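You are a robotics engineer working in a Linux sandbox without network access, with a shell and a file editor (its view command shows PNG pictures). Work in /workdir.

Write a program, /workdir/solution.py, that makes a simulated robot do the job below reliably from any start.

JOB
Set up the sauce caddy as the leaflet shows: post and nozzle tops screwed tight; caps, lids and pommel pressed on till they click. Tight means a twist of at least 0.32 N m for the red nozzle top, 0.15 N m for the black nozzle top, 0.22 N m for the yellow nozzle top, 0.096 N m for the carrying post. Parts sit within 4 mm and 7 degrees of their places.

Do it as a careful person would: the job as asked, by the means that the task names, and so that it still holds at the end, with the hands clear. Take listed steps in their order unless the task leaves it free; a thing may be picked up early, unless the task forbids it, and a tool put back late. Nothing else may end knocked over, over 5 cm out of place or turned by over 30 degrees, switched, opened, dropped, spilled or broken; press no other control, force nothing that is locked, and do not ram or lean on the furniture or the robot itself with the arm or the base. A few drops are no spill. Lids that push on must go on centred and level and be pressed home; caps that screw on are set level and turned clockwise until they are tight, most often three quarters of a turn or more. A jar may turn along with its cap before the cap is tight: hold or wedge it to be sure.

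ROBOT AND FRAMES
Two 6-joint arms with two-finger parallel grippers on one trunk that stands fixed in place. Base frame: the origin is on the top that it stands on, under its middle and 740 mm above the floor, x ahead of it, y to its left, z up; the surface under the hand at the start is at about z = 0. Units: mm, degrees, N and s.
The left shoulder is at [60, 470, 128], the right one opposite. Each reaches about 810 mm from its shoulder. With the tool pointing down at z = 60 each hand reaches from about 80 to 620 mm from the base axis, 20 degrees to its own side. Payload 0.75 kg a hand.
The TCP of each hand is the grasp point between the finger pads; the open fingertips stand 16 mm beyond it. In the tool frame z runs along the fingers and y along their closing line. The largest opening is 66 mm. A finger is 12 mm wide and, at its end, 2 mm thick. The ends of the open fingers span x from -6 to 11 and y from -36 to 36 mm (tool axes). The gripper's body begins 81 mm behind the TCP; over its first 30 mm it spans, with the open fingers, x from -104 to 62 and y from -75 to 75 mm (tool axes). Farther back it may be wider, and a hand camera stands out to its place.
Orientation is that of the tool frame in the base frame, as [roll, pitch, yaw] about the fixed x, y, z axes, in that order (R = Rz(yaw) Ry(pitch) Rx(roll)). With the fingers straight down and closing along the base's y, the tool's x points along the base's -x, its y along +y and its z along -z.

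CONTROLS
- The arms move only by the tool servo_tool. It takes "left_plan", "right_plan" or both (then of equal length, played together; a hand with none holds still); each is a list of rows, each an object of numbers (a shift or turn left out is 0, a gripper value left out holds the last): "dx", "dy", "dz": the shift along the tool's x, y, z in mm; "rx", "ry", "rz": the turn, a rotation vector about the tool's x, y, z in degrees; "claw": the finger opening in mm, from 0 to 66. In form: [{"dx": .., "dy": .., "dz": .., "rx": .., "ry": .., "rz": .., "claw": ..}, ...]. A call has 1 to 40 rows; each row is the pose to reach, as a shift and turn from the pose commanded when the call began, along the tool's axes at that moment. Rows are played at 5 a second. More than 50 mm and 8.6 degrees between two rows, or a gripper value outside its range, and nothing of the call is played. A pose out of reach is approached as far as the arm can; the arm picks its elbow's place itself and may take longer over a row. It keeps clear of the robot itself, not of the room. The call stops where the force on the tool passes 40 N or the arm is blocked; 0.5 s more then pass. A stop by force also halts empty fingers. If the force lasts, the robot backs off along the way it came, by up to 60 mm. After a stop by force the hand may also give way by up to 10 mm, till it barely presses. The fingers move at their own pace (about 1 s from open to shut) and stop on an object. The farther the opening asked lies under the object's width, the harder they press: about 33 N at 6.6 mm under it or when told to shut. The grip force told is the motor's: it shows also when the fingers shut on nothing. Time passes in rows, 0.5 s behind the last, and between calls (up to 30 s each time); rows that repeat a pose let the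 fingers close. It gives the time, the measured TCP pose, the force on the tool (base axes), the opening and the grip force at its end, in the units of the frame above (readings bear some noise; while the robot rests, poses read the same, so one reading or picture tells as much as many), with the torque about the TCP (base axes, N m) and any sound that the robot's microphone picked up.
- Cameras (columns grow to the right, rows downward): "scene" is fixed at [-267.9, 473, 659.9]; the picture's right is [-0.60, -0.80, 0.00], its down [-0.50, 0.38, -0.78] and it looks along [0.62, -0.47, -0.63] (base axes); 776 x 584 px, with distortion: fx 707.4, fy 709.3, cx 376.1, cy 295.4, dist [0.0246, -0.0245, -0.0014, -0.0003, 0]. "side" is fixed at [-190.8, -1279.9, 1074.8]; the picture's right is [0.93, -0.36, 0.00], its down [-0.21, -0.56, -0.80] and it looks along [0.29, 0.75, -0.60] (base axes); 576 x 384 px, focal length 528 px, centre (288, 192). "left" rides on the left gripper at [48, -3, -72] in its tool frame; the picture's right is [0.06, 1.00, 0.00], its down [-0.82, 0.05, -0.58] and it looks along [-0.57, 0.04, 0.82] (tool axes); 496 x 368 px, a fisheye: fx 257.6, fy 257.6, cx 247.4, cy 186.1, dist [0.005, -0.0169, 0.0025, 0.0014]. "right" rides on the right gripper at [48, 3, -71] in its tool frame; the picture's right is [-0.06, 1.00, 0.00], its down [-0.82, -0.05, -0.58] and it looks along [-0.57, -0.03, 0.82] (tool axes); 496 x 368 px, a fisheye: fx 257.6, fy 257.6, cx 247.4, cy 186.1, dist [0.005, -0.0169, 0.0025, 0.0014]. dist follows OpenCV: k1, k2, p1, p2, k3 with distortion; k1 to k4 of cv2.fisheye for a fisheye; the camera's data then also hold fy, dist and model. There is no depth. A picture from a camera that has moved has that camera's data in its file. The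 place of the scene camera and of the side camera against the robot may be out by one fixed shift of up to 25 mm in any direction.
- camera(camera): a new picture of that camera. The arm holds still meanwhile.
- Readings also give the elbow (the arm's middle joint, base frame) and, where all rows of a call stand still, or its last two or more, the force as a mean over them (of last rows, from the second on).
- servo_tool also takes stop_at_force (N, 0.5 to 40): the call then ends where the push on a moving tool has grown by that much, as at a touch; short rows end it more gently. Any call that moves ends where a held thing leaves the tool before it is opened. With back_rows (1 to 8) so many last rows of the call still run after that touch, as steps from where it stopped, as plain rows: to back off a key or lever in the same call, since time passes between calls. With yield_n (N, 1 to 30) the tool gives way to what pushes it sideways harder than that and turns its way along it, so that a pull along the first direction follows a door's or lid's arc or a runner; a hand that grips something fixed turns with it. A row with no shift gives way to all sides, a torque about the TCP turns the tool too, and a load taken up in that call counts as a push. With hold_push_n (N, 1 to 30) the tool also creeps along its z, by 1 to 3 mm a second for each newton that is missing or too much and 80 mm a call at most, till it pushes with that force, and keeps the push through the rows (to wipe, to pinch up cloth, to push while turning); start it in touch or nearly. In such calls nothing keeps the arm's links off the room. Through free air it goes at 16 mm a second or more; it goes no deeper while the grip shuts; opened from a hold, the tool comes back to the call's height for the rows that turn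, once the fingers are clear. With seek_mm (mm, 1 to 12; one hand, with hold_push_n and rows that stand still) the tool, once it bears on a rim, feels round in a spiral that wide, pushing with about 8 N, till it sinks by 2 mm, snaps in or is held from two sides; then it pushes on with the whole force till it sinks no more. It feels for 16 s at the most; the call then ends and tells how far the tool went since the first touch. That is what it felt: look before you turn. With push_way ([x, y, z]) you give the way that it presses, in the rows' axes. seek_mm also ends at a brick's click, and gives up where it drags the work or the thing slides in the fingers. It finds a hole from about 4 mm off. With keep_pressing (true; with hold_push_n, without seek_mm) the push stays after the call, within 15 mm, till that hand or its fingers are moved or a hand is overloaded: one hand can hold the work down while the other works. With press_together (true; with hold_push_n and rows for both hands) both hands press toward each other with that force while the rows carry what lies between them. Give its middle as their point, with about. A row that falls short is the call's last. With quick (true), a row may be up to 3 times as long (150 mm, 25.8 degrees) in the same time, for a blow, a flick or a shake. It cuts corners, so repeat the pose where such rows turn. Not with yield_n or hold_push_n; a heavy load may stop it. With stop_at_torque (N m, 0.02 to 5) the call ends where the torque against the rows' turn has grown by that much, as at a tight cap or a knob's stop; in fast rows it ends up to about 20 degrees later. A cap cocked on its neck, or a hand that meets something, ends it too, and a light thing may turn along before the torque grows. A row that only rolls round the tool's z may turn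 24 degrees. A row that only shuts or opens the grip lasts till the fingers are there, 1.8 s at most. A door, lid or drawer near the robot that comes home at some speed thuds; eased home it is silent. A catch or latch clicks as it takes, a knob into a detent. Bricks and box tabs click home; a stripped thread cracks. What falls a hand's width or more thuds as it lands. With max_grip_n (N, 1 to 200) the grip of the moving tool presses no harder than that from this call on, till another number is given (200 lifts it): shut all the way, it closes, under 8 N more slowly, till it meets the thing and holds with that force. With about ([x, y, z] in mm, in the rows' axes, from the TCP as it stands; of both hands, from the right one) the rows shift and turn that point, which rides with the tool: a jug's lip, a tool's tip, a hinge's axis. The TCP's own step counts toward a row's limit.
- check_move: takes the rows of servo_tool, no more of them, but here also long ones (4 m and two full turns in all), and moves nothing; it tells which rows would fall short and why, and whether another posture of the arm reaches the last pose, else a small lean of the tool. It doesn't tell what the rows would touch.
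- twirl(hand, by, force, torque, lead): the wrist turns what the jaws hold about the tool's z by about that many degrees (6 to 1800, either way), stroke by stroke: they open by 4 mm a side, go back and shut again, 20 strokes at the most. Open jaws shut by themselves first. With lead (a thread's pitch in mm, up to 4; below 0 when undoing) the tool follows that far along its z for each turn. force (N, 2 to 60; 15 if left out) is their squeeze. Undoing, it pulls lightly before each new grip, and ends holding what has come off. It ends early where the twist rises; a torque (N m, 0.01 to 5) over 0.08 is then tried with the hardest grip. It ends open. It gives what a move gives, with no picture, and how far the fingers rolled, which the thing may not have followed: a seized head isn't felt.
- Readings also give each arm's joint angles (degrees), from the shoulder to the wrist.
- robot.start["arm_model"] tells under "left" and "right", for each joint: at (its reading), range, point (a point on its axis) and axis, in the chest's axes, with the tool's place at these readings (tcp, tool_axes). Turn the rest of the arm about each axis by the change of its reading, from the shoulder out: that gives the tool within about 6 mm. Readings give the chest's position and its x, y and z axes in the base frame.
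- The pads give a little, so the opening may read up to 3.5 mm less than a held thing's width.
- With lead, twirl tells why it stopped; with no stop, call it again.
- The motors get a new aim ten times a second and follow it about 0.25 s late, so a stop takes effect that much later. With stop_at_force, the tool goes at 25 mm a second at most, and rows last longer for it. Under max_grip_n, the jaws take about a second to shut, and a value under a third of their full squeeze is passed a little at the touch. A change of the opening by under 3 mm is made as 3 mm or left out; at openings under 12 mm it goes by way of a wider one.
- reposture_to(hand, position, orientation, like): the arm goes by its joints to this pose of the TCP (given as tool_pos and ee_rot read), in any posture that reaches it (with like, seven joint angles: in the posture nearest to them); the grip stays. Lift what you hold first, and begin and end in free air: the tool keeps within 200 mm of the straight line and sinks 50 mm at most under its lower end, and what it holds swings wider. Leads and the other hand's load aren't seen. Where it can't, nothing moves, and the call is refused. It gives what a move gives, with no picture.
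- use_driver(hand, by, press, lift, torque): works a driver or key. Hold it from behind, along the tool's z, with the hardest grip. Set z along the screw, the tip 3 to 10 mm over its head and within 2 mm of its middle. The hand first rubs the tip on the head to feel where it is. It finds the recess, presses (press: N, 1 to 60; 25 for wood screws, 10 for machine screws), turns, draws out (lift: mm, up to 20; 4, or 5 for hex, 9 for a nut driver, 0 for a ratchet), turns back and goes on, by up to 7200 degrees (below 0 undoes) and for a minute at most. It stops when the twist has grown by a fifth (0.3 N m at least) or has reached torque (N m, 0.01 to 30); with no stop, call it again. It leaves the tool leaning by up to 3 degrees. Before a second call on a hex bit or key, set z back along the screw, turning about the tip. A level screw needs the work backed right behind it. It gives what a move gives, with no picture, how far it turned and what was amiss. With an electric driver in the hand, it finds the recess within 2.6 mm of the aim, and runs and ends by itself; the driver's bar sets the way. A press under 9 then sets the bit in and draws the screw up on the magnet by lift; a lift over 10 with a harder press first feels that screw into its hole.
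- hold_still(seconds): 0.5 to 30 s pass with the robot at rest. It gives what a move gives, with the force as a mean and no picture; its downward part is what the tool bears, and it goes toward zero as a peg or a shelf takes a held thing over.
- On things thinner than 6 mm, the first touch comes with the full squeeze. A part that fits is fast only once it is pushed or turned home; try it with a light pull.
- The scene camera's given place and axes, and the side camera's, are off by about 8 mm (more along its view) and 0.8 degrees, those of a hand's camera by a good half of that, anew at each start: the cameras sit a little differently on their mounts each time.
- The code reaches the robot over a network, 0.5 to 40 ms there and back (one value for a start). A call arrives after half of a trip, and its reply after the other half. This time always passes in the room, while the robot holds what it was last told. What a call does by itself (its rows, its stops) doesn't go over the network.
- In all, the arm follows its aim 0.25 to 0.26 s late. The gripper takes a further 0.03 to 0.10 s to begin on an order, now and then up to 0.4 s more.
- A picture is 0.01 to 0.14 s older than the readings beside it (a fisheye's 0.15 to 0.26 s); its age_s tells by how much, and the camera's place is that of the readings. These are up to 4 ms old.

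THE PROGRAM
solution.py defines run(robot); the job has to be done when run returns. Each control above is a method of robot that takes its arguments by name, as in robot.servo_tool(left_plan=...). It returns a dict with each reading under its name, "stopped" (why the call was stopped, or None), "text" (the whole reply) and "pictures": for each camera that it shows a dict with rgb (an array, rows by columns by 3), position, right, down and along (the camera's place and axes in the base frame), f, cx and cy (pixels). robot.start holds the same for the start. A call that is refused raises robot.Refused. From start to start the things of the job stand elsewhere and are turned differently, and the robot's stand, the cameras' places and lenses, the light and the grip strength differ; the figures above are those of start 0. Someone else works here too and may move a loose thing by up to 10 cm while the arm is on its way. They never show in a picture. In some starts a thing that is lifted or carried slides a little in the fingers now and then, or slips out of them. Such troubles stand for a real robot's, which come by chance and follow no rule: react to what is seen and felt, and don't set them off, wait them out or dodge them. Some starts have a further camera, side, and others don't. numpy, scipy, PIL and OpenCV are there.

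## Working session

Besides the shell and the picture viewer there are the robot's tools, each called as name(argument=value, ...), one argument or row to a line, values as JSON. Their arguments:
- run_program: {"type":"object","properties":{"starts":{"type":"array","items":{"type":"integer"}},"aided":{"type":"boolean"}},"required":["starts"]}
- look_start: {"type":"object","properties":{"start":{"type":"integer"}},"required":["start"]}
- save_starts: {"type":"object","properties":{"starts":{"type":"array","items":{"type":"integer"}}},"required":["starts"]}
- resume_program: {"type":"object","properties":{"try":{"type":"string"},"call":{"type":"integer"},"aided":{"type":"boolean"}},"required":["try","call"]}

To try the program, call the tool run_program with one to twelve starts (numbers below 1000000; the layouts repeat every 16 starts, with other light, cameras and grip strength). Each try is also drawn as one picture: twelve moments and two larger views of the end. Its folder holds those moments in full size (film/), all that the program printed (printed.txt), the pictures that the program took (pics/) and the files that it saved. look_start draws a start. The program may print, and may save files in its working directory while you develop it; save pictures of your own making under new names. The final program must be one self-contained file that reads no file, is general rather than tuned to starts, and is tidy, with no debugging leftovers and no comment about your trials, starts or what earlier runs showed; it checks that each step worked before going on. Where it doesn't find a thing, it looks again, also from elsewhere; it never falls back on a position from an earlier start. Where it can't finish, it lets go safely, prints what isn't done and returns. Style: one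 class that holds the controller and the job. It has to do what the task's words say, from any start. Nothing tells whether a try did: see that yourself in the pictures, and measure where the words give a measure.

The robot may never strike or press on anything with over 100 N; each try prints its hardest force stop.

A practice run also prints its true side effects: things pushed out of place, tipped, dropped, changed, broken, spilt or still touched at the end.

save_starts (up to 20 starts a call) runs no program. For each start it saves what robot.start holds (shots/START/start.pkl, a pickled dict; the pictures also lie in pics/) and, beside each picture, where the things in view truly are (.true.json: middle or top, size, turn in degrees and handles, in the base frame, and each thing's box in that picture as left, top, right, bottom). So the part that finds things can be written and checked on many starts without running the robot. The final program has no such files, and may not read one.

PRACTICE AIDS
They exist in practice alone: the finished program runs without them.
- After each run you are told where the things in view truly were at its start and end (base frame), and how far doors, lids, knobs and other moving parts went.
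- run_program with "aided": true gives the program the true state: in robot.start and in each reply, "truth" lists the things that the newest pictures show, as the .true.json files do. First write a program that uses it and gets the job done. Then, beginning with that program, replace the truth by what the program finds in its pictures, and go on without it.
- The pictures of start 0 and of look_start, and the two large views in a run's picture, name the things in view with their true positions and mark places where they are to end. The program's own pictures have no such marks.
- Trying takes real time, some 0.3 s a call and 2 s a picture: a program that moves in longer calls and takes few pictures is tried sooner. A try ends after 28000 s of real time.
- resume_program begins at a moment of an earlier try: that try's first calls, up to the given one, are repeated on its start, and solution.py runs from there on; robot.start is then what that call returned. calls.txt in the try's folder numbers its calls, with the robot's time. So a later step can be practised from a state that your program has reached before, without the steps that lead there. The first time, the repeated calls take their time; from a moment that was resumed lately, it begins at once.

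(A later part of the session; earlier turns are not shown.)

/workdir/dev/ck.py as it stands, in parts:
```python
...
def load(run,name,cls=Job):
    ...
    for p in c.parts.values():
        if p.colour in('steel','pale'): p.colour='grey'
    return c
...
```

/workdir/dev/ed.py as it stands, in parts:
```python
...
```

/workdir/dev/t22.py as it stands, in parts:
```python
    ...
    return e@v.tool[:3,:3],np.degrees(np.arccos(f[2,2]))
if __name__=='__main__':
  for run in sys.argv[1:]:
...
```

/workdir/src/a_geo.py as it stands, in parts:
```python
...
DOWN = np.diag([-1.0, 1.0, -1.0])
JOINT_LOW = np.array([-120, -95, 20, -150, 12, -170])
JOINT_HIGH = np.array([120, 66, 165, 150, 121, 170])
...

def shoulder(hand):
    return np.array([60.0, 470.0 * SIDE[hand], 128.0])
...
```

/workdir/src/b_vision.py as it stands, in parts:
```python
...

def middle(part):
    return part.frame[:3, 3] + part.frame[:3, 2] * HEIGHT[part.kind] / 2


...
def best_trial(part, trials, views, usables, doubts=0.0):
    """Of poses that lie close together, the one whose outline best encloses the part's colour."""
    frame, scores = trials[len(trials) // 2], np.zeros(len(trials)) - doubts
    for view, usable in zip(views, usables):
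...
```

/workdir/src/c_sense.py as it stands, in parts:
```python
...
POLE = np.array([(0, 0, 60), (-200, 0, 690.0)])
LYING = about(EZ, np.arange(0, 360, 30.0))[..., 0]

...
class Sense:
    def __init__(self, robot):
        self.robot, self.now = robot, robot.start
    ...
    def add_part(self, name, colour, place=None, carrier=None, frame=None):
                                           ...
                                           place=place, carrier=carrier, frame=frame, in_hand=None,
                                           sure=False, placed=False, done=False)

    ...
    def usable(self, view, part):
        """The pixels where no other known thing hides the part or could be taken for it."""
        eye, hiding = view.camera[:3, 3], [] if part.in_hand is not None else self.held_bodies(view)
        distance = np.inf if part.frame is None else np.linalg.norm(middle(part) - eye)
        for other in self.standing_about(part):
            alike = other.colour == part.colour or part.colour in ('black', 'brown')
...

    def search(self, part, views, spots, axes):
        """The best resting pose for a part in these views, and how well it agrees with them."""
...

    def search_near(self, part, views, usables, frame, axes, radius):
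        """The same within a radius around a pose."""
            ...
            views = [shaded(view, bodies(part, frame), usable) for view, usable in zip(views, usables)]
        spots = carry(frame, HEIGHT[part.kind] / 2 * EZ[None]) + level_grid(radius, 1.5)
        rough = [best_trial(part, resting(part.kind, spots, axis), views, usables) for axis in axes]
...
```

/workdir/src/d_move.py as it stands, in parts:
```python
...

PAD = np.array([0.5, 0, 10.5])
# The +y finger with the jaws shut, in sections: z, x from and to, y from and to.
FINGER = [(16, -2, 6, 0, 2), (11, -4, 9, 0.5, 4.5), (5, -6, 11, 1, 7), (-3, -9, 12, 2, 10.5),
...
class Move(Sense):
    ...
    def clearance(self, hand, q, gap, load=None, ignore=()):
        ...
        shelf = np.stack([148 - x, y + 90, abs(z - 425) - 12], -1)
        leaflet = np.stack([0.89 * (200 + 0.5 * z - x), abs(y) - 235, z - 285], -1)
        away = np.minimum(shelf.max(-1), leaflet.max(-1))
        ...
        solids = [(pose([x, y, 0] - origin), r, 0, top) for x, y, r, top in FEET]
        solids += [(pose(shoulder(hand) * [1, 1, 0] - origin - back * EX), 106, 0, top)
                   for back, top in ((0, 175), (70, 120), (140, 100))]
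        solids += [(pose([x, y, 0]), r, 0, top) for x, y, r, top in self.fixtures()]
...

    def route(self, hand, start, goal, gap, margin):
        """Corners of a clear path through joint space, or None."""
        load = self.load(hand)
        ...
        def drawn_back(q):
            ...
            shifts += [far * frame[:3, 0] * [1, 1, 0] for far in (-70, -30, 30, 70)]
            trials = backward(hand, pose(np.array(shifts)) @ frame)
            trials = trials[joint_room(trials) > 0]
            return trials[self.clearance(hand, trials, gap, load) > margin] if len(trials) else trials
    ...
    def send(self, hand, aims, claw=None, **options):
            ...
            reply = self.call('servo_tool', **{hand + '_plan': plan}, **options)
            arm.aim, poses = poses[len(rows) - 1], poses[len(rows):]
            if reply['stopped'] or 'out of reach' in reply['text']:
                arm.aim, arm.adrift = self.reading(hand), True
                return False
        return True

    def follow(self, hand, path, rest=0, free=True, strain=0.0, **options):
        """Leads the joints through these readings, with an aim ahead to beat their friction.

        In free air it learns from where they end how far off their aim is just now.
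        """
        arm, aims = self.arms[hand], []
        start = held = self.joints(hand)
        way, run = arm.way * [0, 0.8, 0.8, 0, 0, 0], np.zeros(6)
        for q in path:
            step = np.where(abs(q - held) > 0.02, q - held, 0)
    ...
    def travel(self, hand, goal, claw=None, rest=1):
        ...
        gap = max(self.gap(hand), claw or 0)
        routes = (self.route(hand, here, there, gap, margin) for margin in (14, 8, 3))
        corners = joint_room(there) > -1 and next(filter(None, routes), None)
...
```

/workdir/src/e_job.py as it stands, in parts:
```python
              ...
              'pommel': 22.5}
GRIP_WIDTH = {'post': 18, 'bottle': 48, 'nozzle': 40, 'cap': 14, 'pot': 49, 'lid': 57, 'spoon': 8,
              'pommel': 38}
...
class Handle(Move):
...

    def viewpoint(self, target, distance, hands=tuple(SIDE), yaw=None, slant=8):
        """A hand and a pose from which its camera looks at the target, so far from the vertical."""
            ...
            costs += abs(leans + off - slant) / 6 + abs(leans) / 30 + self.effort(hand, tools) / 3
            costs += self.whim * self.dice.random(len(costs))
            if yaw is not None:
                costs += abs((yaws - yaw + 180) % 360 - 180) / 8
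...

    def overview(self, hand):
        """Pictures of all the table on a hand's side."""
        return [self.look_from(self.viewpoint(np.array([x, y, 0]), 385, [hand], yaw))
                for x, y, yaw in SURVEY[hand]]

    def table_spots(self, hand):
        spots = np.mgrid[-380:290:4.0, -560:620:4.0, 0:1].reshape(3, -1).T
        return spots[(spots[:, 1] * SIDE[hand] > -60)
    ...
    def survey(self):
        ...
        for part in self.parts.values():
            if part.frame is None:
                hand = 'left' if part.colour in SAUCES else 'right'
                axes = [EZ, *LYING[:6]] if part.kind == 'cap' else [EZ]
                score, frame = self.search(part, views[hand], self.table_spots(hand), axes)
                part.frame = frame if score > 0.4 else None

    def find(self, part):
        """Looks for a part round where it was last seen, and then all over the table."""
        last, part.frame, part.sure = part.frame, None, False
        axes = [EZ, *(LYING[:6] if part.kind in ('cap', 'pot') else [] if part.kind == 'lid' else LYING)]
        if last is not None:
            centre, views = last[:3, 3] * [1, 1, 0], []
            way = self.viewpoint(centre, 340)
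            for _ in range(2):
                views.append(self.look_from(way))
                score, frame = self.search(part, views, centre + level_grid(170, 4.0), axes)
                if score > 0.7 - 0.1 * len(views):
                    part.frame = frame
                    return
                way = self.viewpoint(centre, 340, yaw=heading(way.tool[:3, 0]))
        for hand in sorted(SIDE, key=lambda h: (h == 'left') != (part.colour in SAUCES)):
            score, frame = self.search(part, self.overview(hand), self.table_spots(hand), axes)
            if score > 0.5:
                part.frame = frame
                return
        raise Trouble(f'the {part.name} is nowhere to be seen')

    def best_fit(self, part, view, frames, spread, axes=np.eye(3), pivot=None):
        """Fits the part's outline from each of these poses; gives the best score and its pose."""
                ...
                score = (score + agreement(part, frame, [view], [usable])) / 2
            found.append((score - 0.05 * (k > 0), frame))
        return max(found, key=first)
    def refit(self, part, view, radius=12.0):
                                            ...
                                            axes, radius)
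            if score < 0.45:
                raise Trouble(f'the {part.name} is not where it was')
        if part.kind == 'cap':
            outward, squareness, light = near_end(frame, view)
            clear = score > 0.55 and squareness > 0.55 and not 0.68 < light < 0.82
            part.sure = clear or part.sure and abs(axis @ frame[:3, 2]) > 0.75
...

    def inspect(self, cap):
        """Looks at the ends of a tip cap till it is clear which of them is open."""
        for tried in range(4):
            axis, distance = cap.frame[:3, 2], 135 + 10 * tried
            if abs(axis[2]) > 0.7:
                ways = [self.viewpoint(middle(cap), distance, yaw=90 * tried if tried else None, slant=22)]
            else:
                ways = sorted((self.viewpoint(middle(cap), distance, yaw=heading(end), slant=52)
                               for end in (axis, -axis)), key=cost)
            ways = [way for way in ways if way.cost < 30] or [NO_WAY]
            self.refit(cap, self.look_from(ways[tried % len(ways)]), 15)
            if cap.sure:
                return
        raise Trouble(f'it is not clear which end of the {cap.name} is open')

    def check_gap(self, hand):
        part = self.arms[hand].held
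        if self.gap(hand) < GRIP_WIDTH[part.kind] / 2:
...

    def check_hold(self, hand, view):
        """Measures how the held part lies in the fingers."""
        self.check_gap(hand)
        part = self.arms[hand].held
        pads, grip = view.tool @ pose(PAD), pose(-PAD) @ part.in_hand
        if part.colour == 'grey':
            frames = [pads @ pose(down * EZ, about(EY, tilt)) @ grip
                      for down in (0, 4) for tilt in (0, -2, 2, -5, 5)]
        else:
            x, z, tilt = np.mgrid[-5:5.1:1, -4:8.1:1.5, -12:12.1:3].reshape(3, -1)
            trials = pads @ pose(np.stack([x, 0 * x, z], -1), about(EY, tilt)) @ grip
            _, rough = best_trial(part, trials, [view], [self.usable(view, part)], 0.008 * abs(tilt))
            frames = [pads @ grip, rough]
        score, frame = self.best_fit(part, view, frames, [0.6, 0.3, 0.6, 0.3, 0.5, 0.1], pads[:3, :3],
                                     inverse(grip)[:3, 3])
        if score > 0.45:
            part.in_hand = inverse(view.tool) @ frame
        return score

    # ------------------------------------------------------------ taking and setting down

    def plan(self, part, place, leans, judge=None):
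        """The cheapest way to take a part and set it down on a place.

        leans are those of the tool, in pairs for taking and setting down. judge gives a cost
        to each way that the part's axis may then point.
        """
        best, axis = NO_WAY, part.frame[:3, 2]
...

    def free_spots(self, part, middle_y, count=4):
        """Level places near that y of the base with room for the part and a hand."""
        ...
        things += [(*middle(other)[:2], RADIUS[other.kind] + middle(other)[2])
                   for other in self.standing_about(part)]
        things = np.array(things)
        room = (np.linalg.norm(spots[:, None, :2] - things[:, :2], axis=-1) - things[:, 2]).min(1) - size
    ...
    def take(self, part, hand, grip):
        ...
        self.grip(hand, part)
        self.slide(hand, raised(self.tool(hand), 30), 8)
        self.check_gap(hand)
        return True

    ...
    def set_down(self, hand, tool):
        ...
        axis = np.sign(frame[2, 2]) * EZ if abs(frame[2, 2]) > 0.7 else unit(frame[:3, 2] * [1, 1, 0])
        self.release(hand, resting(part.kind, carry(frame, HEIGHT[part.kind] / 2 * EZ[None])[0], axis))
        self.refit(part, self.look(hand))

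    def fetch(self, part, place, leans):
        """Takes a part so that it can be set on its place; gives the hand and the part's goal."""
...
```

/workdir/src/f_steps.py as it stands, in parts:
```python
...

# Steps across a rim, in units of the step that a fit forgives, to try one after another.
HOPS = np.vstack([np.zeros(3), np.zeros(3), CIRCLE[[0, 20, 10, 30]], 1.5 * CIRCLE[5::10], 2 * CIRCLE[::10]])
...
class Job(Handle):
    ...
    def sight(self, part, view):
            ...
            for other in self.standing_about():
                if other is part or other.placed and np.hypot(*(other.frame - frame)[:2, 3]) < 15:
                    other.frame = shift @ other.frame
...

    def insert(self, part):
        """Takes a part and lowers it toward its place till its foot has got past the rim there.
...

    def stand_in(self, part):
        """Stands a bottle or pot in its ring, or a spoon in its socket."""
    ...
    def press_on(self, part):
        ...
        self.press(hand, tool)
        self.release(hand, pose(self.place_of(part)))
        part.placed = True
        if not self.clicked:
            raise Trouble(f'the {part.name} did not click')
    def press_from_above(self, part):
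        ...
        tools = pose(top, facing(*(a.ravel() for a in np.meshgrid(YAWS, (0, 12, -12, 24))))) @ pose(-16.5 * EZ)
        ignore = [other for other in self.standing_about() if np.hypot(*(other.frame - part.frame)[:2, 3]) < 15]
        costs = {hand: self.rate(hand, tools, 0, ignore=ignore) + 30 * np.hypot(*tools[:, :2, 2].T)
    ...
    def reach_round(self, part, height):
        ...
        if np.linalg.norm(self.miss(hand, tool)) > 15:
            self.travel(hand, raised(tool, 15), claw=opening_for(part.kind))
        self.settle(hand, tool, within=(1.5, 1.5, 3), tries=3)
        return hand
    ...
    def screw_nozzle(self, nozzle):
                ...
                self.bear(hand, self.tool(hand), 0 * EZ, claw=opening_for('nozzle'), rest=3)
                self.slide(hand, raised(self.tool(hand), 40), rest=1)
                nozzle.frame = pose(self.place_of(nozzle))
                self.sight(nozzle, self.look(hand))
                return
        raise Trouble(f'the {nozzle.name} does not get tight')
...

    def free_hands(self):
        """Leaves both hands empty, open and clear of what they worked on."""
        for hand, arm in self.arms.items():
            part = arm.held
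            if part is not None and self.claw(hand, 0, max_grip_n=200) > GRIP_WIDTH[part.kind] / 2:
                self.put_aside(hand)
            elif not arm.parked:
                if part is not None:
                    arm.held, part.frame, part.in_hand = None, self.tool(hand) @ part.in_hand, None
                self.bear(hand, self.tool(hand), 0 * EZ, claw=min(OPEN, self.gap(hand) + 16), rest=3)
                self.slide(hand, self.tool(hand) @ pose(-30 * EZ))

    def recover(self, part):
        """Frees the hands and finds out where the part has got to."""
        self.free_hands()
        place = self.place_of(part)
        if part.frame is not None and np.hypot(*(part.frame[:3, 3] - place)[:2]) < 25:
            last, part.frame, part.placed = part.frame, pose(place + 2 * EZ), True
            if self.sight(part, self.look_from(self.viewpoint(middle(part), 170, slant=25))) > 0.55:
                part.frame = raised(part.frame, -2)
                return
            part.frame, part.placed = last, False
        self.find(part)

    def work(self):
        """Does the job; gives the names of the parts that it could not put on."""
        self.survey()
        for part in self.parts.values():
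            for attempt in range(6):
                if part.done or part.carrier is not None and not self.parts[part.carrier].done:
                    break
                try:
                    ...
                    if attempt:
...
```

```bash
cd /workdir/dev; cp -r ../src ../tmp/src_033; python - <<'E'
from ed import *
sub(G,'JOINT_LOW = np.array([-120, -95, 20,','JOINT_LOW = np.array([-120, -95, 17,')
# ---- sense
sub(S,"sure=False, placed=False, done=False)","missed_at=[], sure=False, placed=False, done=False)")
between(S,"    def search(self","    def search_near",'''    def search(self, part, views, spots, toppled=False):
        """The best resting pose for a part in these views, and how well it agrees with them."""
        usables, found = [self.usable(view, part) for view in views], [(0.0, None)]
        spots = spots[(spots[:, 0] < TRAY[-1, 0]) | (abs(spots[:, 1]) > LEAFLET_EDGE)]
        families = [[EZ, *LYING[:6]]] if part.kind == 'cap' else [[EZ], LYING][:1 + toppled]
        for k, axes in enumerate(families):
            for frame in likely_poses(part, views, usables, spots, axes):
                score, frame = self.search_near(part, views, usables, frame, [frame[:3, 2]], 9.0)
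                doubted = any(np.linalg.norm(middle(part, frame) - spot) < 15 for spot in part.missed_at)
                found.append((score - 0.08 * k - 0.2 * doubted, frame))
        return max(found, key=first)

''')
sub(S,"LYING = about","LEAFLET_EDGE = 235\nLYING = about")
sub(S,"spots = carry(frame, HEIGHT[part.kind] / 2 * EZ[None]) + level_grid(radius, 1.5)","spots = middle(part, frame) + level_grid(radius, 1.5)")
sub(V,'''def middle(part):
    return part.frame[:3, 3] + part.frame[:3, 2] * HEIGHT[part.kind] / 2
''','''def middle(part, frame=None):
    return carry(part.frame if frame is None else frame, HEIGHT[part.kind] / 2 * EZ[None])[0]
''')
sub(G,'''def shoulder(hand):''','''def level_distance(a, b):
    return np.linalg.norm((a - b)[..., :2], axis=-1)


def shoulder(hand):''')
# ---- move
sub(M,"abs(y) - 235","abs(y) - LEAFLET_EDGE")
sub(M,'''origin - back * EX), 106, 0, top)
                   for back, top in ((0, 175), (70, 120), (140, 100))]''','''origin - back * EX), r, 0, top)
                   for back, r, top in ((0, 120, 92), (0, 82, 175), (70, 106, 120), (140, 106, 100))]''')
sub(M,'''    def route(self, hand, start, goal, gap, margin):
        """Corners of a clear path through joint space, or None."""''','''    def route(self, hand, start, goal, gap, margin, random_nodes):
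        """Corners of a clear path through joint space, or None."""''')
sub(M,'''            trials = backward(hand, pose(np.array(shifts)) @ frame)
''','''            trials = np.vstack([backward(hand, pose(np.array(shifts)) @ frame),
                                self.dice.normal(q, [6, 8, 8, 12, 12, 25], (random_nodes, 6))])
''')
sub(M,"routes = (self.route(hand, here, there, gap, margin) for margin in (14, 8, 3))","routes = (self.route(hand, here, there, gap, *care) for care in ((14, 0), (8, 0), (3, 0), (2, 60)))")
sub(M,'''            arm.aim, poses = poses[len(rows) - 1], poses[len(rows):]
            if reply['stopped'] or 'out of reach' in reply['text']:
                arm.aim, arm.adrift = self.reading(hand), True
                return False
        return True
''','''            arm.aim, poses = poses[len(rows) - 1], poses[len(rows):]
            short = reply['stopped'] or 'out of reach' in reply['text']
            if short:
                arm.aim, arm.adrift = self.reading(hand), True
            self.check_gap(hand)
            if short:
                return False
        return True

    def check_gap(self, hand):
        arm, part = self.arms[hand], self.arms[hand].held
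        if part is not None and self.gap(hand) < GRIP_WIDTH[part.kind] / 2:
            arm.held, part.frame, part.in_hand = None, self.tool(hand) @ part.in_hand, None
            raise Trouble(f'the {part.name} has slipped out')
''')
s=open(H).read();i=s.index("GRIP_WIDTH = ");j=s.index("YAWS = ");gw=s[i:j];open(H,'w').write(s[:i]+s[j:])
sub(M,"PAD = np.array([0.5, 0, 10.5])\n","PAD = np.array([0.5, 0, 10.5])\n"+gw)
between(H,"    def check_gap(","    # ------------------------------------------------------------ taking",'''    def check_hold(self, hand, view):
        """Measures how the held part lies in the fingers."""
        part = self.arms[hand].held
        pads, grip = view.tool @ pose(PAD), pose(-PAD) @ part.in_hand

        def fitted(frames, turning):
            return self.best_fit(part, view, frames, [0.6, 0.3, 0.6, 0.6 * turning, turning, 0.1],
                                 pads[:3, :3], inverse(grip)[:3, 3])

        def rough(tilts):
            x, z, tilt = (a.ravel() for a in np.meshgrid(np.arange(-6, 6.1), np.arange(-4, 12), tilts))
            trials = pads @ pose(np.stack([x, 0 * x, z], -1), about(EY, tilt)) @ grip
            return best_trial(part, trials, [view], [self.usable(view, part)], 0.008 * abs(tilt))[1]

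        if part.colour == 'grey':
            score, frame = fitted([pads @ pose(down * EZ, about(EY, tilt)) @ grip
                                   for down in (0, 4, 8) for tilt in (0, -2, 2, -5, 5)], 0.5)
        else:
            score, frame = fitted([pads @ grip, rough([0])], 0.04)
            tilted = fitted([rough([-12, -8, -4, 4, 8, 12])], 0.5)
            if tilted[0] > max(score + 0.12, 0.6):
                score, frame = tilted
        if score > 0.45:
            part.in_hand = inverse(view.tool) @ frame
        return score

''')
sub(H,"        self.slide(hand, raised(self.tool(hand), 30), 8)\n        self.check_gap(hand)\n","        self.slide(hand, raised(self.tool(hand), 30), 8)\n")
sub(V,'''    frame, scores = trials[len(trials) // 2], np.zeros(len(trials)) - doubts''','''    central = np.linalg.norm(trials - trials.mean(0), axis=(1, 2)).argmin()
    frame, scores = trials[central], np.zeros(len(trials)) - doubts''')
# ---- handle
between(H,"    def overview(","    def table_spots",'''    def overview(self, hand):
        """Pictures of all the table on a hand's side."""
        stray = 10 * self.whim * self.dice.uniform(-1, 1, (len(SURVEY[hand]), 3)) * [1, 1, 0]
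        return [self.look_from(self.viewpoint([x, y, 0] + shift, 385 - 6 * self.whim, [hand], yaw))
                for (x, y, yaw), shift in zip(SURVEY[hand], stray)]

''')
sub(H,'''                axes = [EZ, *LYING[:6]] if part.kind == 'cap' else [EZ]
                score, frame = self.search(part, views[hand], self.table_spots(hand), axes)
''','''                score, frame = self.search(part, views[hand], self.table_spots(hand))
''')
between(H,"    def find(self","    def best_fit",'''    def find(self, part):
        """Looks for a part round where it was last seen, and then all over the table."""
        last, part.frame, part.sure = part.frame, None, False
        if last is not None:
            centre, views, yaw = middle(part, last) * [1, 1, 0], [], None
            for enough in (0.7, 0.5):
                views.append(self.look_from(self.viewpoint(centre, 330, yaw=yaw, slant=20)))
                score, frame = self.search(part, views, centre + level_grid(170, 4.0), True)
                if score > enough:
                    part.frame = frame
                    return
                yaw = heading(views[0].tool[:3, 0])
        for hand in sorted(SIDE, key=lambda h: (h == 'left') != (part.colour in SAUCES)):
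            score, frame = self.search(part, self.overview(hand), self.table_spots(hand), True)
            if score > 0.45:
                part.frame = frame
                return
        raise Trouble(f'the {part.name} is nowhere to be seen')

''')
sub(H,'''            if score < 0.45:
                raise Trouble''','''            if score < 0.45:
                part.missed_at.append(middle(part))
                raise Trouble''')
between(H,"    def inspect(","    def check_hold",'''    def inspect(self, cap):
        """Looks at the ends of a tip cap, to learn which of them is open."""
        for tried in range(3):
            axis = cap.frame[:3, 2]
            if cap.sure:
                return
            if abs(axis[2]) > 0.7:
                yaws, slant = [None if tried == 0 else 120 * tried], 22
            else:
                yaws, slant = [heading(axis), heading(-axis)], 52
            ways = [min((self.viewpoint(middle(cap), distance, yaw=yaw, slant=slant, extra=distance / 12)
                         for distance in (135, 170, 215)), key=cost) for yaw in yaws]
            ways = sorted((way for way in ways if way.cost < 45), key=cost)
            if ways:
                self.refit(cap, self.look_from(ways[tried % len(ways)]), 15)

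''')
sub(H,"yaw=None, slant=8):","yaw=None, slant=8, extra=0.0):")
sub(H,"costs += self.whim * self.dice.random(len(costs))\n            if yaw","costs += extra + self.whim * self.dice.random(len(costs))\n            if yaw")
sub(H,'''                   for other in self.standing_about(part)]
        things = np.array(things)''','''                   for other in self.standing_about(part)]
        things = np.array(things + [(x, y, 100) for x, y, _ in self.towers()])''')
sub(H,'''    def free_spots(''','''    def towers(self):
        """The places of the tall parts on the caddy."""
        return carry(self.plate, np.array([part.place for part in self.parts.values()
                                           if part.kind in ('post', 'bottle')]))

    def free_spots(''')
sub(H,"self.release(hand, resting(part.kind, carry(frame, HEIGHT[part.kind] / 2 * EZ[None])[0], axis))","self.release(hand, resting(part.kind, middle(part, frame), axis))")
between(H,"    def fetch(",None,'''    def shift(self, part, way):
        if self.take(part, way.hand, way.grip):
            self.set_down(way.hand, way.goal @ way.grip)

    def fetch(self, part, place, leans):
        """Takes a part so that it can be set on its place; gives the hand and the part's goal."""
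        for _ in range(9):
            if part.kind == 'cap':
                self.inspect(part)
            if part.frame[2, 2] > 0.7:
                way = self.plan(part, place, leans)
                detour = way if way.cost < 12 else self.hand_over(part, place, leans)
                if way.cost < detour.cost + 4:
                    if self.take(part, way.hand, way.grip):
                        return way.hand, way.goal
                    continue
            else:
                detour = self.righting(part)
            if np.isinf(detour.cost):
                break
            self.shift(part, detour)
        raise Trouble(f'there is no way to take the {part.name}')

    def move_clear(self, part):
        """Takes a low part away from where the post and the bottles would bar the way to it."""
        if part.kind == 'cap' and not part.inspected:
            self.inspect(part)
        for _ in range(3):
            if level_distance(self.towers(), middle(part)).min() > 105:
                return
            ways = ([self.plan(part, spot, LEANS) for spot in self.free_spots(part, 60)]
                    if part.frame[2, 2] > 0.7 else [self.righting(part)])
            way = min(ways + [NO_WAY], key=cost)
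            if np.isinf(way.cost):
                return
            self.shift(part, way)
''')
sub(H,"        if part.kind == 'cap' and not part.inspected:\n            self.inspect(part)\n        for _ in range(3):","        if part.kind == 'cap':\n            self.inspect(part)\n        for _ in range(3):")
# ---- steps
between(J,"# Steps across a rim","TIGHT =","")
sub(J,"other.placed and np.hypot(*(other.frame - frame)[:2, 3]) < 15:","other.placed and level_distance(middle(other), frame[:3, 3]) < 15:")
between(J,"    def insert(","    def stand_in",'''    def lookout(self, hand, part, over):
        """A pose near over from which the held part leaves the top of its carrier in plain view."""
        shifts = (level_grid(75, 25) + np.array([0, 20, 45, 75])[:, None, None] * EZ).reshape(-1, 3)
        tools, mount = pose(shifts) @ over, self.arms[hand].mount
        top = carry(inverse(tools @ mount), self.place_of(part)[None])[:, 0]
        held = (inverse(mount) @ part.in_hand)[:3, 3]
        overlap = (24 / top[:, 2] + RADIUS[part.kind] / held[2]
                   - level_distance(top / top[:, 2:], held / held[2]))
        astray = abs(top[:, 1] / top[:, 2] + 0.33) - 0.2
        costs = 40 * (np.maximum(overlap, 0) + np.maximum(astray, 0)) + np.linalg.norm(shifts, axis=1) / 25
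        return tools[(costs + self.rate(hand, tools, self.gap(hand), self.load(hand))).argmin()]

    def size_up(self, hand, part, over):
        """Measures the held part, and its carrier, and brings the tool to the pose over."""
        carrier = None if part.carrier == 'post' else self.parts.get(part.carrier)
        self.travel(hand, over if carrier is None else self.lookout(hand, part, over))
        view = self.look(hand)
        self.check_hold(hand, view)
        if carrier is not None:
            if self.sight(carrier, view) < 0.3:
                raise Trouble(f'the {carrier.name} is not in its place')
            self.travel(hand, over, rest=0)

    def insert(self, part):
        """Takes a part and lowers it toward its place till its foot has got past the rim there.

        Where it lands on the rim, it is tried next where the opening then most likely is.
        Gives the hand and the tool's pose at which the part would be home.
        """
        rim, entered, play = ENTRY[part.kind]
        hand, goal = self.fetch(part, self.place_of(part), SPOON_LEANS if part.kind == 'spoon' else LEANS)
        offsets = level_grid(3 * play, play / 3)
        chances = (1 + np.sum(offsets ** 2, axis=1) / play ** 2) ** -2.5

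        def fits(spots):
            return np.exp(-(level_distance(spots[..., None, :], offsets) / play) ** 4)

        def tool_at(offset):
            return pose(self.place_of(part) + offset, goal[:3, :3]) @ inverse(part.in_hand)

        self.clicked = False
        for tried in range(12):
            if tried % 3 == 0:
                self.size_up(hand, part, tool_at((rim + 14) * EZ))
            offset = offsets[(fits(offsets) @ chances).argmax()]
            tool, foot = tool_at(offset), part.in_hand[:3, 3]
            self.settle(hand, raised(tool, rim + 5), foot, within=(0.6, 0.6, 2), tries=7)
            self.slide(hand, raised(tool, entered - 3), 5, free=False, rest=1)
            miss = self.miss(hand, tool, foot)
            print('   entered', offset, miss)
            if miss[2] < entered:
                return hand, pose(miss * [1, 1, 0]) @ tool
            chances *= 1 - 0.85 * fits(offset + miss)
            self.slide(hand, raised(tool, rim + 12), rest=1)
        raise Trouble(f'the {part.name} does not go in')

    def come_off(self, hand, part, rise):
        """Draws the open fingers up off a part on the caddy, and checks that it stays there.

        They first dip a little, which frees a fingertip that has caught in the part's wall.
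        """
        tool = self.tool(hand)
        for dip in (6, 10):
            self.slide(hand, raised(tool, -dip), 4, free=False, rest=1)
            self.slide(hand, raised(tool, rise), rest=1)
            if self.sight(part, self.look(hand)) > 0.38:
                return
        raise Trouble(f'the {part.name} does not sit in its place')

''')
sub(J,'''        self.release(hand, pose(self.place_of(part)))
        part.placed = True
        if not self.clicked:''','''        self.let_go(hand, pose(self.place_of(part)))
        part.placed = True
        self.come_off(hand, part, 22)
        if not self.clicked:''')
sub(J,"ignore = [other for other in self.standing_about() if np.hypot(*(other.frame - part.frame)[:2, 3]) < 15]","ignore = [other for other in self.standing_about() if level_distance(middle(other), top) < 15]")
sub(J,'''            self.travel(hand, raised(tool, 15), claw=opening_for(part.kind))
''','''            within_reach = joint_room(self.joints_for(hand, raised(tool, 15))) > 0
            self.travel(hand, raised(tool, 15 * within_reach), claw=opening_for(part.kind))
''')
sub(J,'''                self.slide(hand, raised(self.tool(hand), 40), rest=1)
                nozzle.frame = pose(self.place_of(nozzle))
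                self.sight(nozzle, self.look(hand))
''','''                nozzle.frame = pose(self.place_of(nozzle))
                self.come_off(hand, nozzle, 18)
''')
sub(J,'''        if part.frame is None:
            self.find(part)
        if part.kind in''','''        if part.kind in''')
between(J,"    def free_hands(",None,'''    def free_hands(self):
        """Leaves both hands empty, open and clear of what they worked on."""
        for hand, arm in self.arms.items():
            if arm.held is not None:
                self.put_aside(hand)
            elif not arm.parked:
                if arm.adrift:
                    self.bear(hand, self.tool(hand), 0 * EZ)
                if self.clearance(hand, self.joints(hand)[None], self.gap(hand))[0] < 4:
                    self.bear(hand, self.tool(hand), 0 * EZ, claw=min(OPEN, self.gap(hand) + 18), rest=3)
                    backs = self.tool(hand) @ pose(np.array([-30 * EZ, -15 * EZ, 30 * EX, 0 * EZ]))
                    self.slide(hand, backs[self.rate(hand, backs, self.gap(hand)).argmin()])

    def recover(self, part):
        """Frees the hands and finds out where the part has got to."""
        self.free_hands()
        if part.frame is not None and part.carrier in (None, *self.done()):
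            place = self.place_of(part)
            if level_distance(part.frame[:3, 3], place) < 25:
                last, part.frame, part.placed = part.frame, pose(place + 2 * EZ), True
                if self.sight(part, self.look_from(self.viewpoint(middle(part), 170, slant=25))) > 0.5:
                    part.frame = raised(part.frame, -2)
                    return
                part.frame, part.placed = last, False
        self.find(part)

    def persist(self, step, part, attempts):
        """Does a step on a part; where that goes wrong, again and in other ways."""
        for attempt in range(attempts):
            self.whim = 3.0 * attempt
            try:
                if attempt or part.frame is None:
                    self.recover(part)
                return step(part)
            except Trouble as trouble:
                print(f'{part.name}: {trouble}')
        with contextlib.suppress(Trouble):
            self.free_hands()

    def done(self):
        return [part.name for part in self.parts.values() if part.done]

    def work(self):
        """Does the job; gives the names of the parts that it could not put on."""
        self.survey()
        for part in 2 * list(self.parts.values()):
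            if part.done or part.carrier not in (None, *self.done()):
                continue
            if part.kind in ('post', 'bottle'):
                for low in self.parts.values():
                    if low.kind in ('nozzle', 'cap') and not low.placed:
                        self.persist(self.move_clear, low, 3)
            self.persist(self.mount, part, 6)
        for hand in SIDE:
            self.park(hand)
        return [part.name for part in self.parts.values() if not part.done]
''')
E
cat > names.py <<'E'
"undefined names / attributes check"
import ast,sys,builtins,re
def check(src):
    t=ast.parse(src);defined=set(dir(builtins));used=[]
    for n in ast.walk(t):
        if isinstance(n,(ast.FunctionDef,ast.ClassDef)): defined.add(n.name)
        elif isinstance(n,ast.arg): defined.add(n.arg)
        elif isinstance(n,ast.Name): (used.append(n) if isinstance(n.ctx,ast.Load) else defined.add(n.id))
        elif isinstance(n,ast.alias): defined.add((n.asname or n.name).split('.')[0])
        elif isinstance(n,ast.ExceptHandler) and n.name: defined.add(n.name)
    return defined,used,t
import symtable
def globals_used(st):
    out={s.get_name() for s in st.get_symbols() if s.is_global() and s.is_referenced()}
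    for ch in st.get_children(): out|=globals_used(ch)
    return out
def run(files):
    known=set(dir(builtins));alls=''
    for f in files:
        src=re.sub(r'from \w+ import \*','',open(f).read());alls+=src;st=symtable.symtable(src,f,'exec')
        known|={s.get_name() for s in st.get_symbols() if s.is_assigned() or s.is_imported() or s.is_namespace()}
        bad=globals_used(st)-known
        if bad: print(f,'UNDEFINED',bad)
    meths=set(re.findall(r'    def (\w+)\(self',alls));attrs=set(re.findall(r'self\.(\w+)',alls));setattrs={n.attr for n in ast.walk(ast.parse(alls)) if isinstance(n,ast.Attribute) and isinstance(n.ctx,ast.Store)}
    print('missing attrs',attrs-meths-setattrs,'| unused methods',meths-attrs-{'__init__','work'},'| unused globals',{k for k in known-set(dir(builtins)) if len(re.findall(r'\b'+k+r'\b',alls))<2})
if __name__=='__main__':
    import glob;run(sys.argv[1:] or sorted(glob.glob('/workdir/src/*.py')))
E
python names.py; sed -i "s/        if p.colour in('steel','pale'): p.colour='grey'/        if p.colour in('steel','pale'): p.colour='grey'\n        vars(p).setdefault('missed_at',[])/" ck.py; python t22.py 033_start1 033_start3 033_start6 033_start9| cut -c1-150
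```

```text
missing attrs set() | unused methods set() | unused globals {'Job'}
start1 101 l yellow bottle  lean   0 prior [ 0.1 -0.8 -0. ] 0 post [ 0.  -0.8 -2. ] 0 true 0 0.87
start1 114 r yellow bottle  lean -12 prior [-2.3 -0.5 -7.4] 1 post [ 0.  -0.2 -0.7] 1 true 0 0.86
start1 132 l black bottle   lean -12 prior [-3.6 -0.4 -6.7] 0 post [-3.6 -0.4 -6.7] 0 true 1 0.45
start1 241 l black bottle   lean  -8 prior [-1.5  0.3 -1.6] 0 post [-2.9  0.5  0.5] 4 true 2 0.67
start1 287 l red bottle     lean  -0 prior [-0.3 -0.4 -1.5] 0 post [ 0.4 -0.3 -0. ] 0 true 1 0.92
start1 303 l yellow nozzle  lean   0 prior [-1.9 -0.2 -0.9] 0 post [-1.3 -0.1 -0.4] 0 true 0 0.97
start1 317 r yellow nozzle  lean   0 prior [ 0.2 -0.2  0.8] 1 post [-0.6  0.1  0.1] 1 true 1 0.97
start1 370 l black nozzle   lean  36 prior [-0.5 -1.8  2.3] 0 post [-0.4 -1.8 -0.5] 0 true 0 0.82
start1 481 l red nozzle     lean   0 prior [ 1.5 -0.3  0.8] 0 post [-4.  -0.1  3.6] 0 true 0 0.91
start3 105 l yellow bottle  lean  24 prior [ 0.4 -0.7  2.2] 0 post [-0.2 -0.4  0.3] 0 true 0 0.82
start3 120 r yellow bottle  lean -12 prior [-3.  -0.  -2.2] 1 post [-0.5  0.3 -0.9] 1 true 0 0.68
start3 138 l black bottle   lean -12 prior [0.2 0.2 0.5] 0 post [0.4 0.6 0.4] 0 true 1 0.73
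start3 155 l red bottle     lean   0 prior [ 0.7 -0.2  1.7] 0 post [0.8 0.1 0.5] 0 true 0 0.96
start3 171 l yellow nozzle  lean   0 prior [ 0.  -0.5  1.6] 0 post [0.4 0.2 0.2] 0 true 0 0.98
start3 188 r yellow nozzle  lean   0 prior [ 1.5 -0.3 -1.4] 1 post [ 0.8 -0.  -0.4] 1 true 1 0.97
start3 239 l black nozzle   lean -12 prior [ 1.4 -0.8  0.3] 0 post [ 0.8 -0.1 -0.5] 0 true 0 0.81
start3 314 l red nozzle     lean  -0 prior [1.4 0.3 1. ] 0 post [0.6 1.  0.3] 0 true 0 0.98
start3 418 r orange pot     lean -12 prior [ 1.5 -1.2  0.8] 0 post [ 0.4 -0.6  0.2] 0 true 1 0.87
start3 433 r blue pot       lean -12 prior [-0.1 -0.1  1.4] 0 post [0.1 0.1 0.3] 0 true 1 0.68
start6 103 l yellow bottle  lean  24 prior [ 2.7 -0.9 -3.5] 0 post [-0.3 -0.4 -2.2] 1 true 2 0.86
start6 117 r yellow bottle  lean   0 prior [ 0.9 -0.6 -1.2] 1 post [ 0.9 -0.4 -0.2] 1 true 1 0.90
start6 133 l black bottle   lean -12 prior [ 1.  -0.2 -0.1] 0 post [0.8 0.2 0.5] 0 true 0 0.65
start6 157 l red bottle     lean  -0 prior [ 2.5 -0.4 -0.7] 0 post [ 1.2  0.2 -0.1] 0 true 0 0.87
start6 185 l yellow nozzle  lean  -0 prior [ 3.  -1.2 -0.5] 0 post [ 0.6 -0.5 -1.2] 0 true 0 0.93
start6 203 r yellow nozzle  lean   0 prior [ 0.8 -0.1 -0.6] 1 post [ 0.9  0.  -0.2] 1 true 1 0.97
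start6 261 l black nozzle   lean  24 prior [-1.1 -0.4  0.4] 1 post [-1.2  0.5 -0.3] 1 true 1 0.96
start6 384 l red nozzle     lean   0 prior [ 2.2 -0.9  0.4] 0 post [-2.8 -0.2  2.9] 0 true 1 0.79
start6 489 l red nozzle     lean -24 prior [ 1.4 -1.1  1.1] 0 post [ 0.8 -0.3  0.5] 0 true 1 0.95
start9 105 l yellow bottle  lean -12 prior [-0.5  0.2  2.6] 0 post [-0.5 -0.3 -0.3] 0 true 0 0.89
start9 119 r yellow bottle  lean  -0 prior [-0.3  0.9  0.3] 0 post [-0.2  0.8  0.3] 0 true 0 0.89
start9 139 l black bottle   lean  -0 prior [ 4.2  0.3 -1.3] 1 post [ 4.5  0.1 -1.5] 1 true 1 0.55
start9 163 l red bottle     lean  -0 prior [ 2.8 -0.   0.1] 1 post [-0.1 -0.9  0.7] 1 true 1 0.63
start9 182 l yellow nozzle  lean  -0 prior [ 2.7  0.1 -1.8] 1 post [ 0.6 -1.  -1.9] 1 true 0 0.93
start9 198 r yellow nozzle  lean  -0 prior [2.5 1.  0.3] 0 post [ 1.3  0.8 -0.5] 0 true 0 0.94
start9 253 l black nozzle   lean  -0 prior [0.6 0.8 1.7] 1 post [-4.5  0.2  3.6] 1 true 1 0.66
start9 328 l red nozzle     lean   0 prior [ 3.2  2.  -0.2] 1 post [ 2.2  1.  -0.5] 1 true 1 0.80
```

```bash
cd /workdir/dev; cat > t27.py <<'E'
from t22 import *
ims=[]
for a in sys.argv[1:]:
    run,n=a.split(':')
    for c,v,p,t,fresh in holds(run):
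        if v.n==int(n):
            s=c.check_hold(v.hand,v);f=v.tool@p.in_hand;u=c.usable(v,p)
            w=shaded(v,bodies(p,f),u) if p.colour=='black' else v
            ims.append(zoom(v,middle(p,f),110,3,bodies(p,f),5))
            m=SimpleNamespace(**{**vars(v),'rgb':np.uint8(np.stack([colour_mask(w,p.colour)*200,u*90,u*90],-1))})
            ims.append(zoom(m,middle(p,f),110,3,bodies(p,f),5))
show(ims[::2]+ims[1::2],len(ims)//2)
E
python t27.py 033_start1:132 033_start1:241 033_start9:139
```

```text
(no output)
```

View /workdir/tmp/a.png

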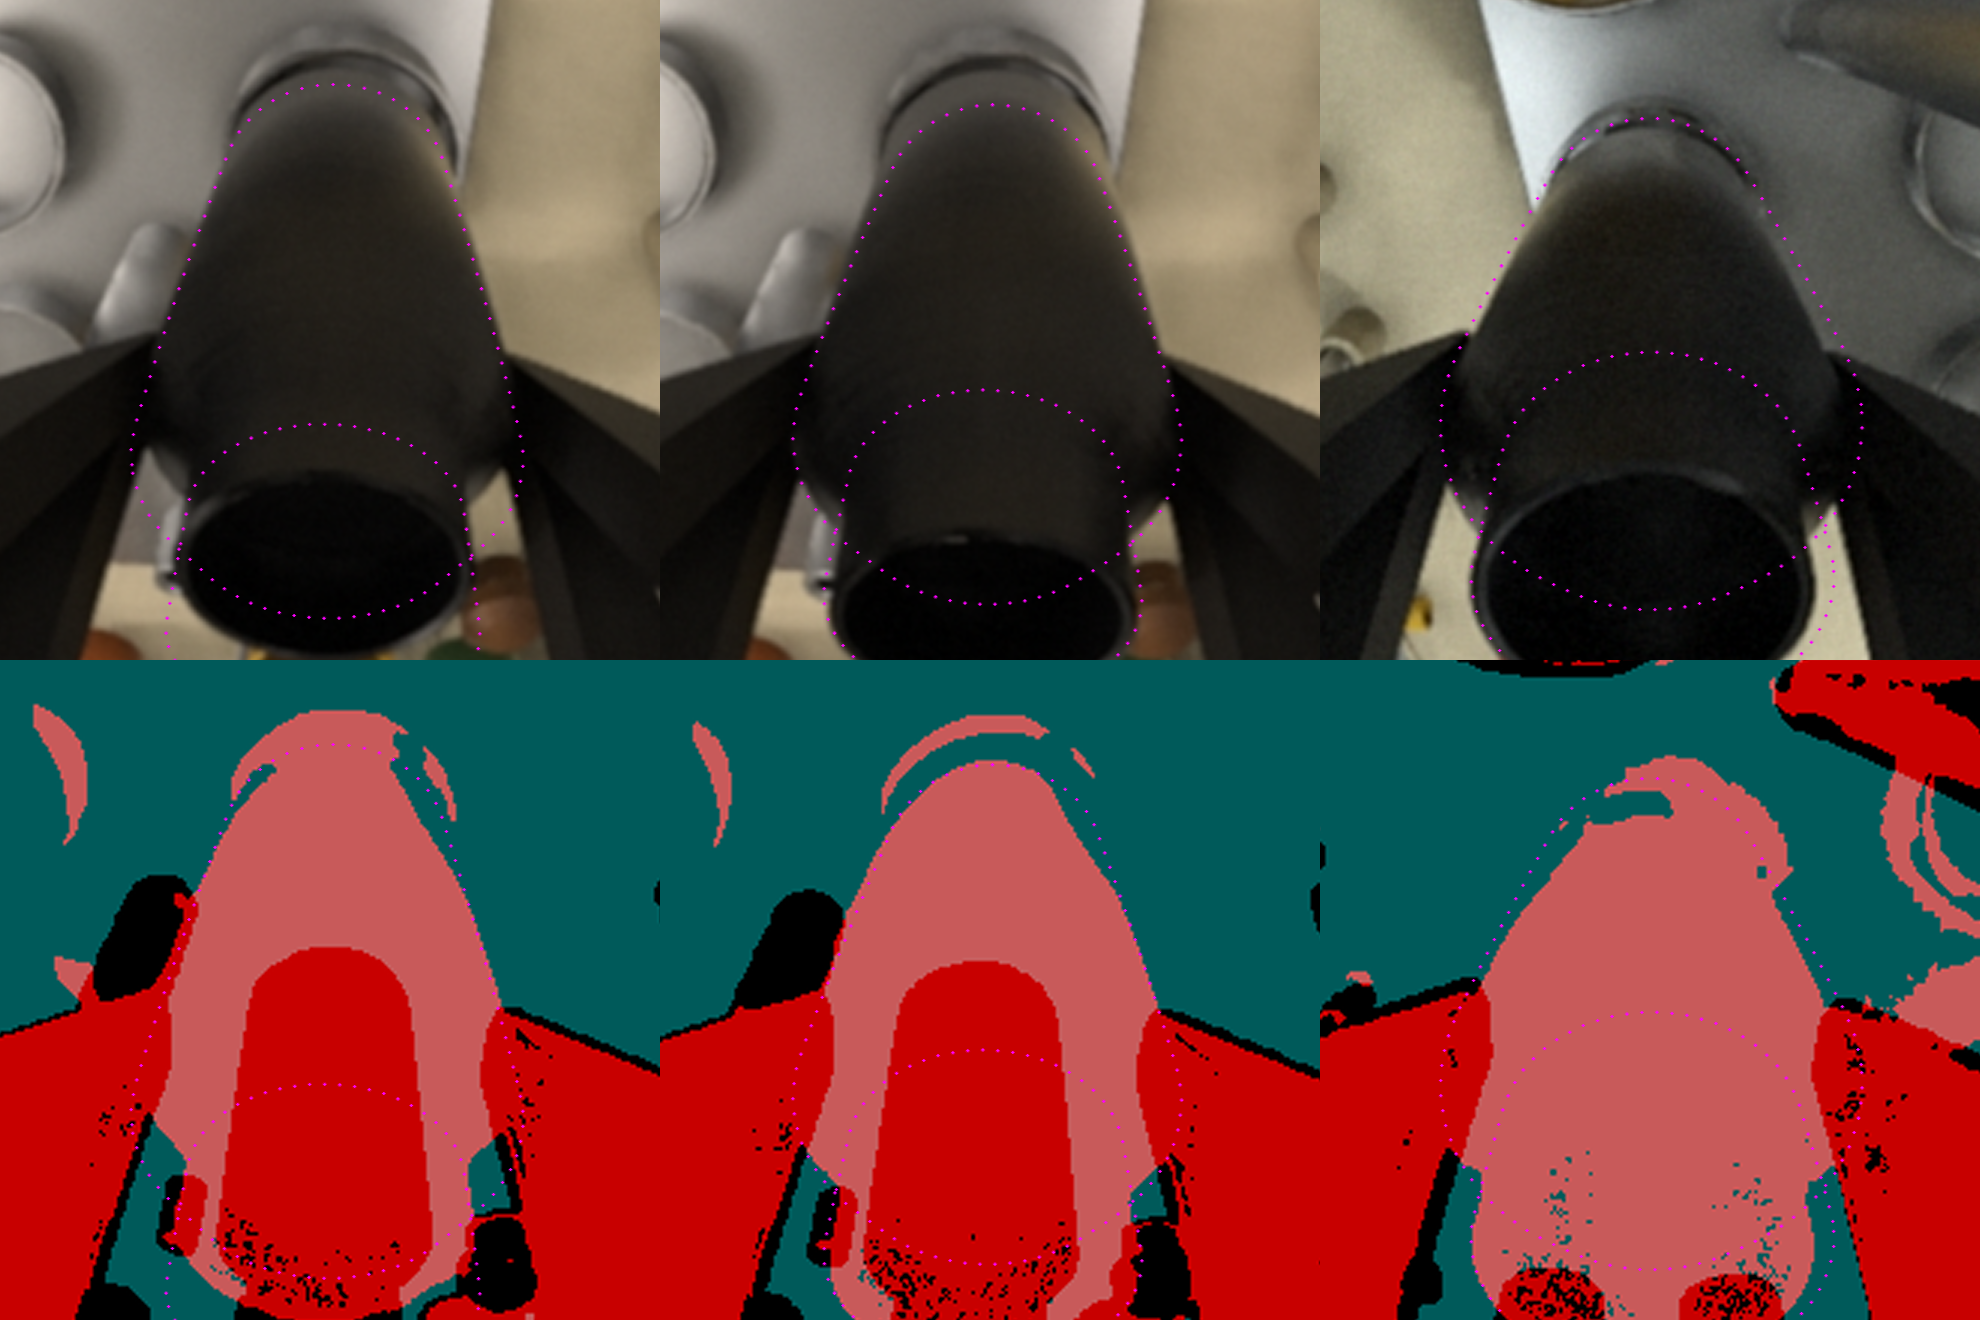

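```bash
cd /workdir/dev; python - <<'E'
from ed import *
sub(S,'''        eye, hiding = view.camera[:3, 3], [] if part.in_hand is not None else self.held_bodies(view)
        distance = np.inf if part.frame is None else np.linalg.norm(middle(part) - eye)
''','''        if part.in_hand is not None:
            alike = [b for other in self.standing_about() if other.colour == part.colour for b in bodies(other)]
            return view.free & (1 - silhouette(view, alike, 1))
        eye, hiding = view.camera[:3, 3], self.held_bodies(view)
        distance = np.inf if part.frame is None else np.linalg.norm(middle(part) - eye)
''')
sub(H,'''            score, frame = fitted([pads @ grip, rough([0])], 0.04)
''','''            guesses = [pads @ pose(shift) @ grip for shift in (0 * EZ, -4 * EX, 4 * EX, 4 * EZ - 2 * EX)]
            score, frame = fitted([*guesses, *raised(guesses[0], [-4, -8]), rough([0])], 0.04)
''')
sub(H,"found.append((score - 0.05 * (k > 0), frame))","found.append((score - 0.03 * (k > 0), frame))")
E
cat > t28.py <<'E'
from t22 import *
E=[]
for run in sys.argv[1:]:
    for c,v,p,t,fresh in holds(run):
        if fresh:
            a=err(v,p,t);s=c.check_hold(v.hand,v);b=err(v,p,t);E.append(b[0])
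            if np.linalg.norm(b[0])>2.2 or s<.65 or abs(b[1]-t[1])>2: print(run[4:],v.n,v.hand[0],f'{p.name:14}','prior',a[0],'%.0f'%a[1],'post',b[0],'%.0f'%b[1],'true',t[1],'%.2f'%s)
print(len(E),np.std(E,0))
E
(python t28.py 033_start{1,3,4,6} > ../tmp/o1 &) ; python t28.py 033_start{8,9,13,15}; sleep 5; cat ../tmp/o1
```

```text
start9 182 l yellow nozzle  prior [ 2.7  0.1 -1.8] 1 post [ 0.6 -1.  -1.9] 1 true 0 0.95
start9 253 l black nozzle   prior [0.6 0.8 1.7] 1 post [-2.8  0.1  1.9] 1 true 1 0.81
start9 328 l red nozzle     prior [ 3.2  2.  -0.2] 1 post [ 2.2  1.  -0.5] 1 true 1 0.80
start13 138 l black bottle   prior [1.1 0.9 1.2] 0 post [0.7 0.7 0.8] 0 true 0 0.59
29 [0.9 0.6 0.7]
start1 132 l black bottle   prior [-3.6 -0.4 -6.7] 0 post [-0.7 -0.4  0.6] 0 true 1 0.65
start1 241 l black bottle   prior [-1.5  0.3 -1.6] 0 post [-0.7  0.3  1.3] 0 true 2 0.58
start1 481 l red nozzle     prior [ 1.5 -0.3  0.8] 0 post [-1.9 -0.1  1.3] 0 true 0 0.94
start6 103 l yellow bottle  prior [ 2.7 -0.9 -3.5] 0 post [-0.3 -0.4 -2.2] 1 true 2 0.88
start6 133 l black bottle   prior [ 1.  -0.2 -0.1] 0 post [0.6 0.3 0.6] 0 true 0 0.65
36 [0.8 0.5 0.7]
```

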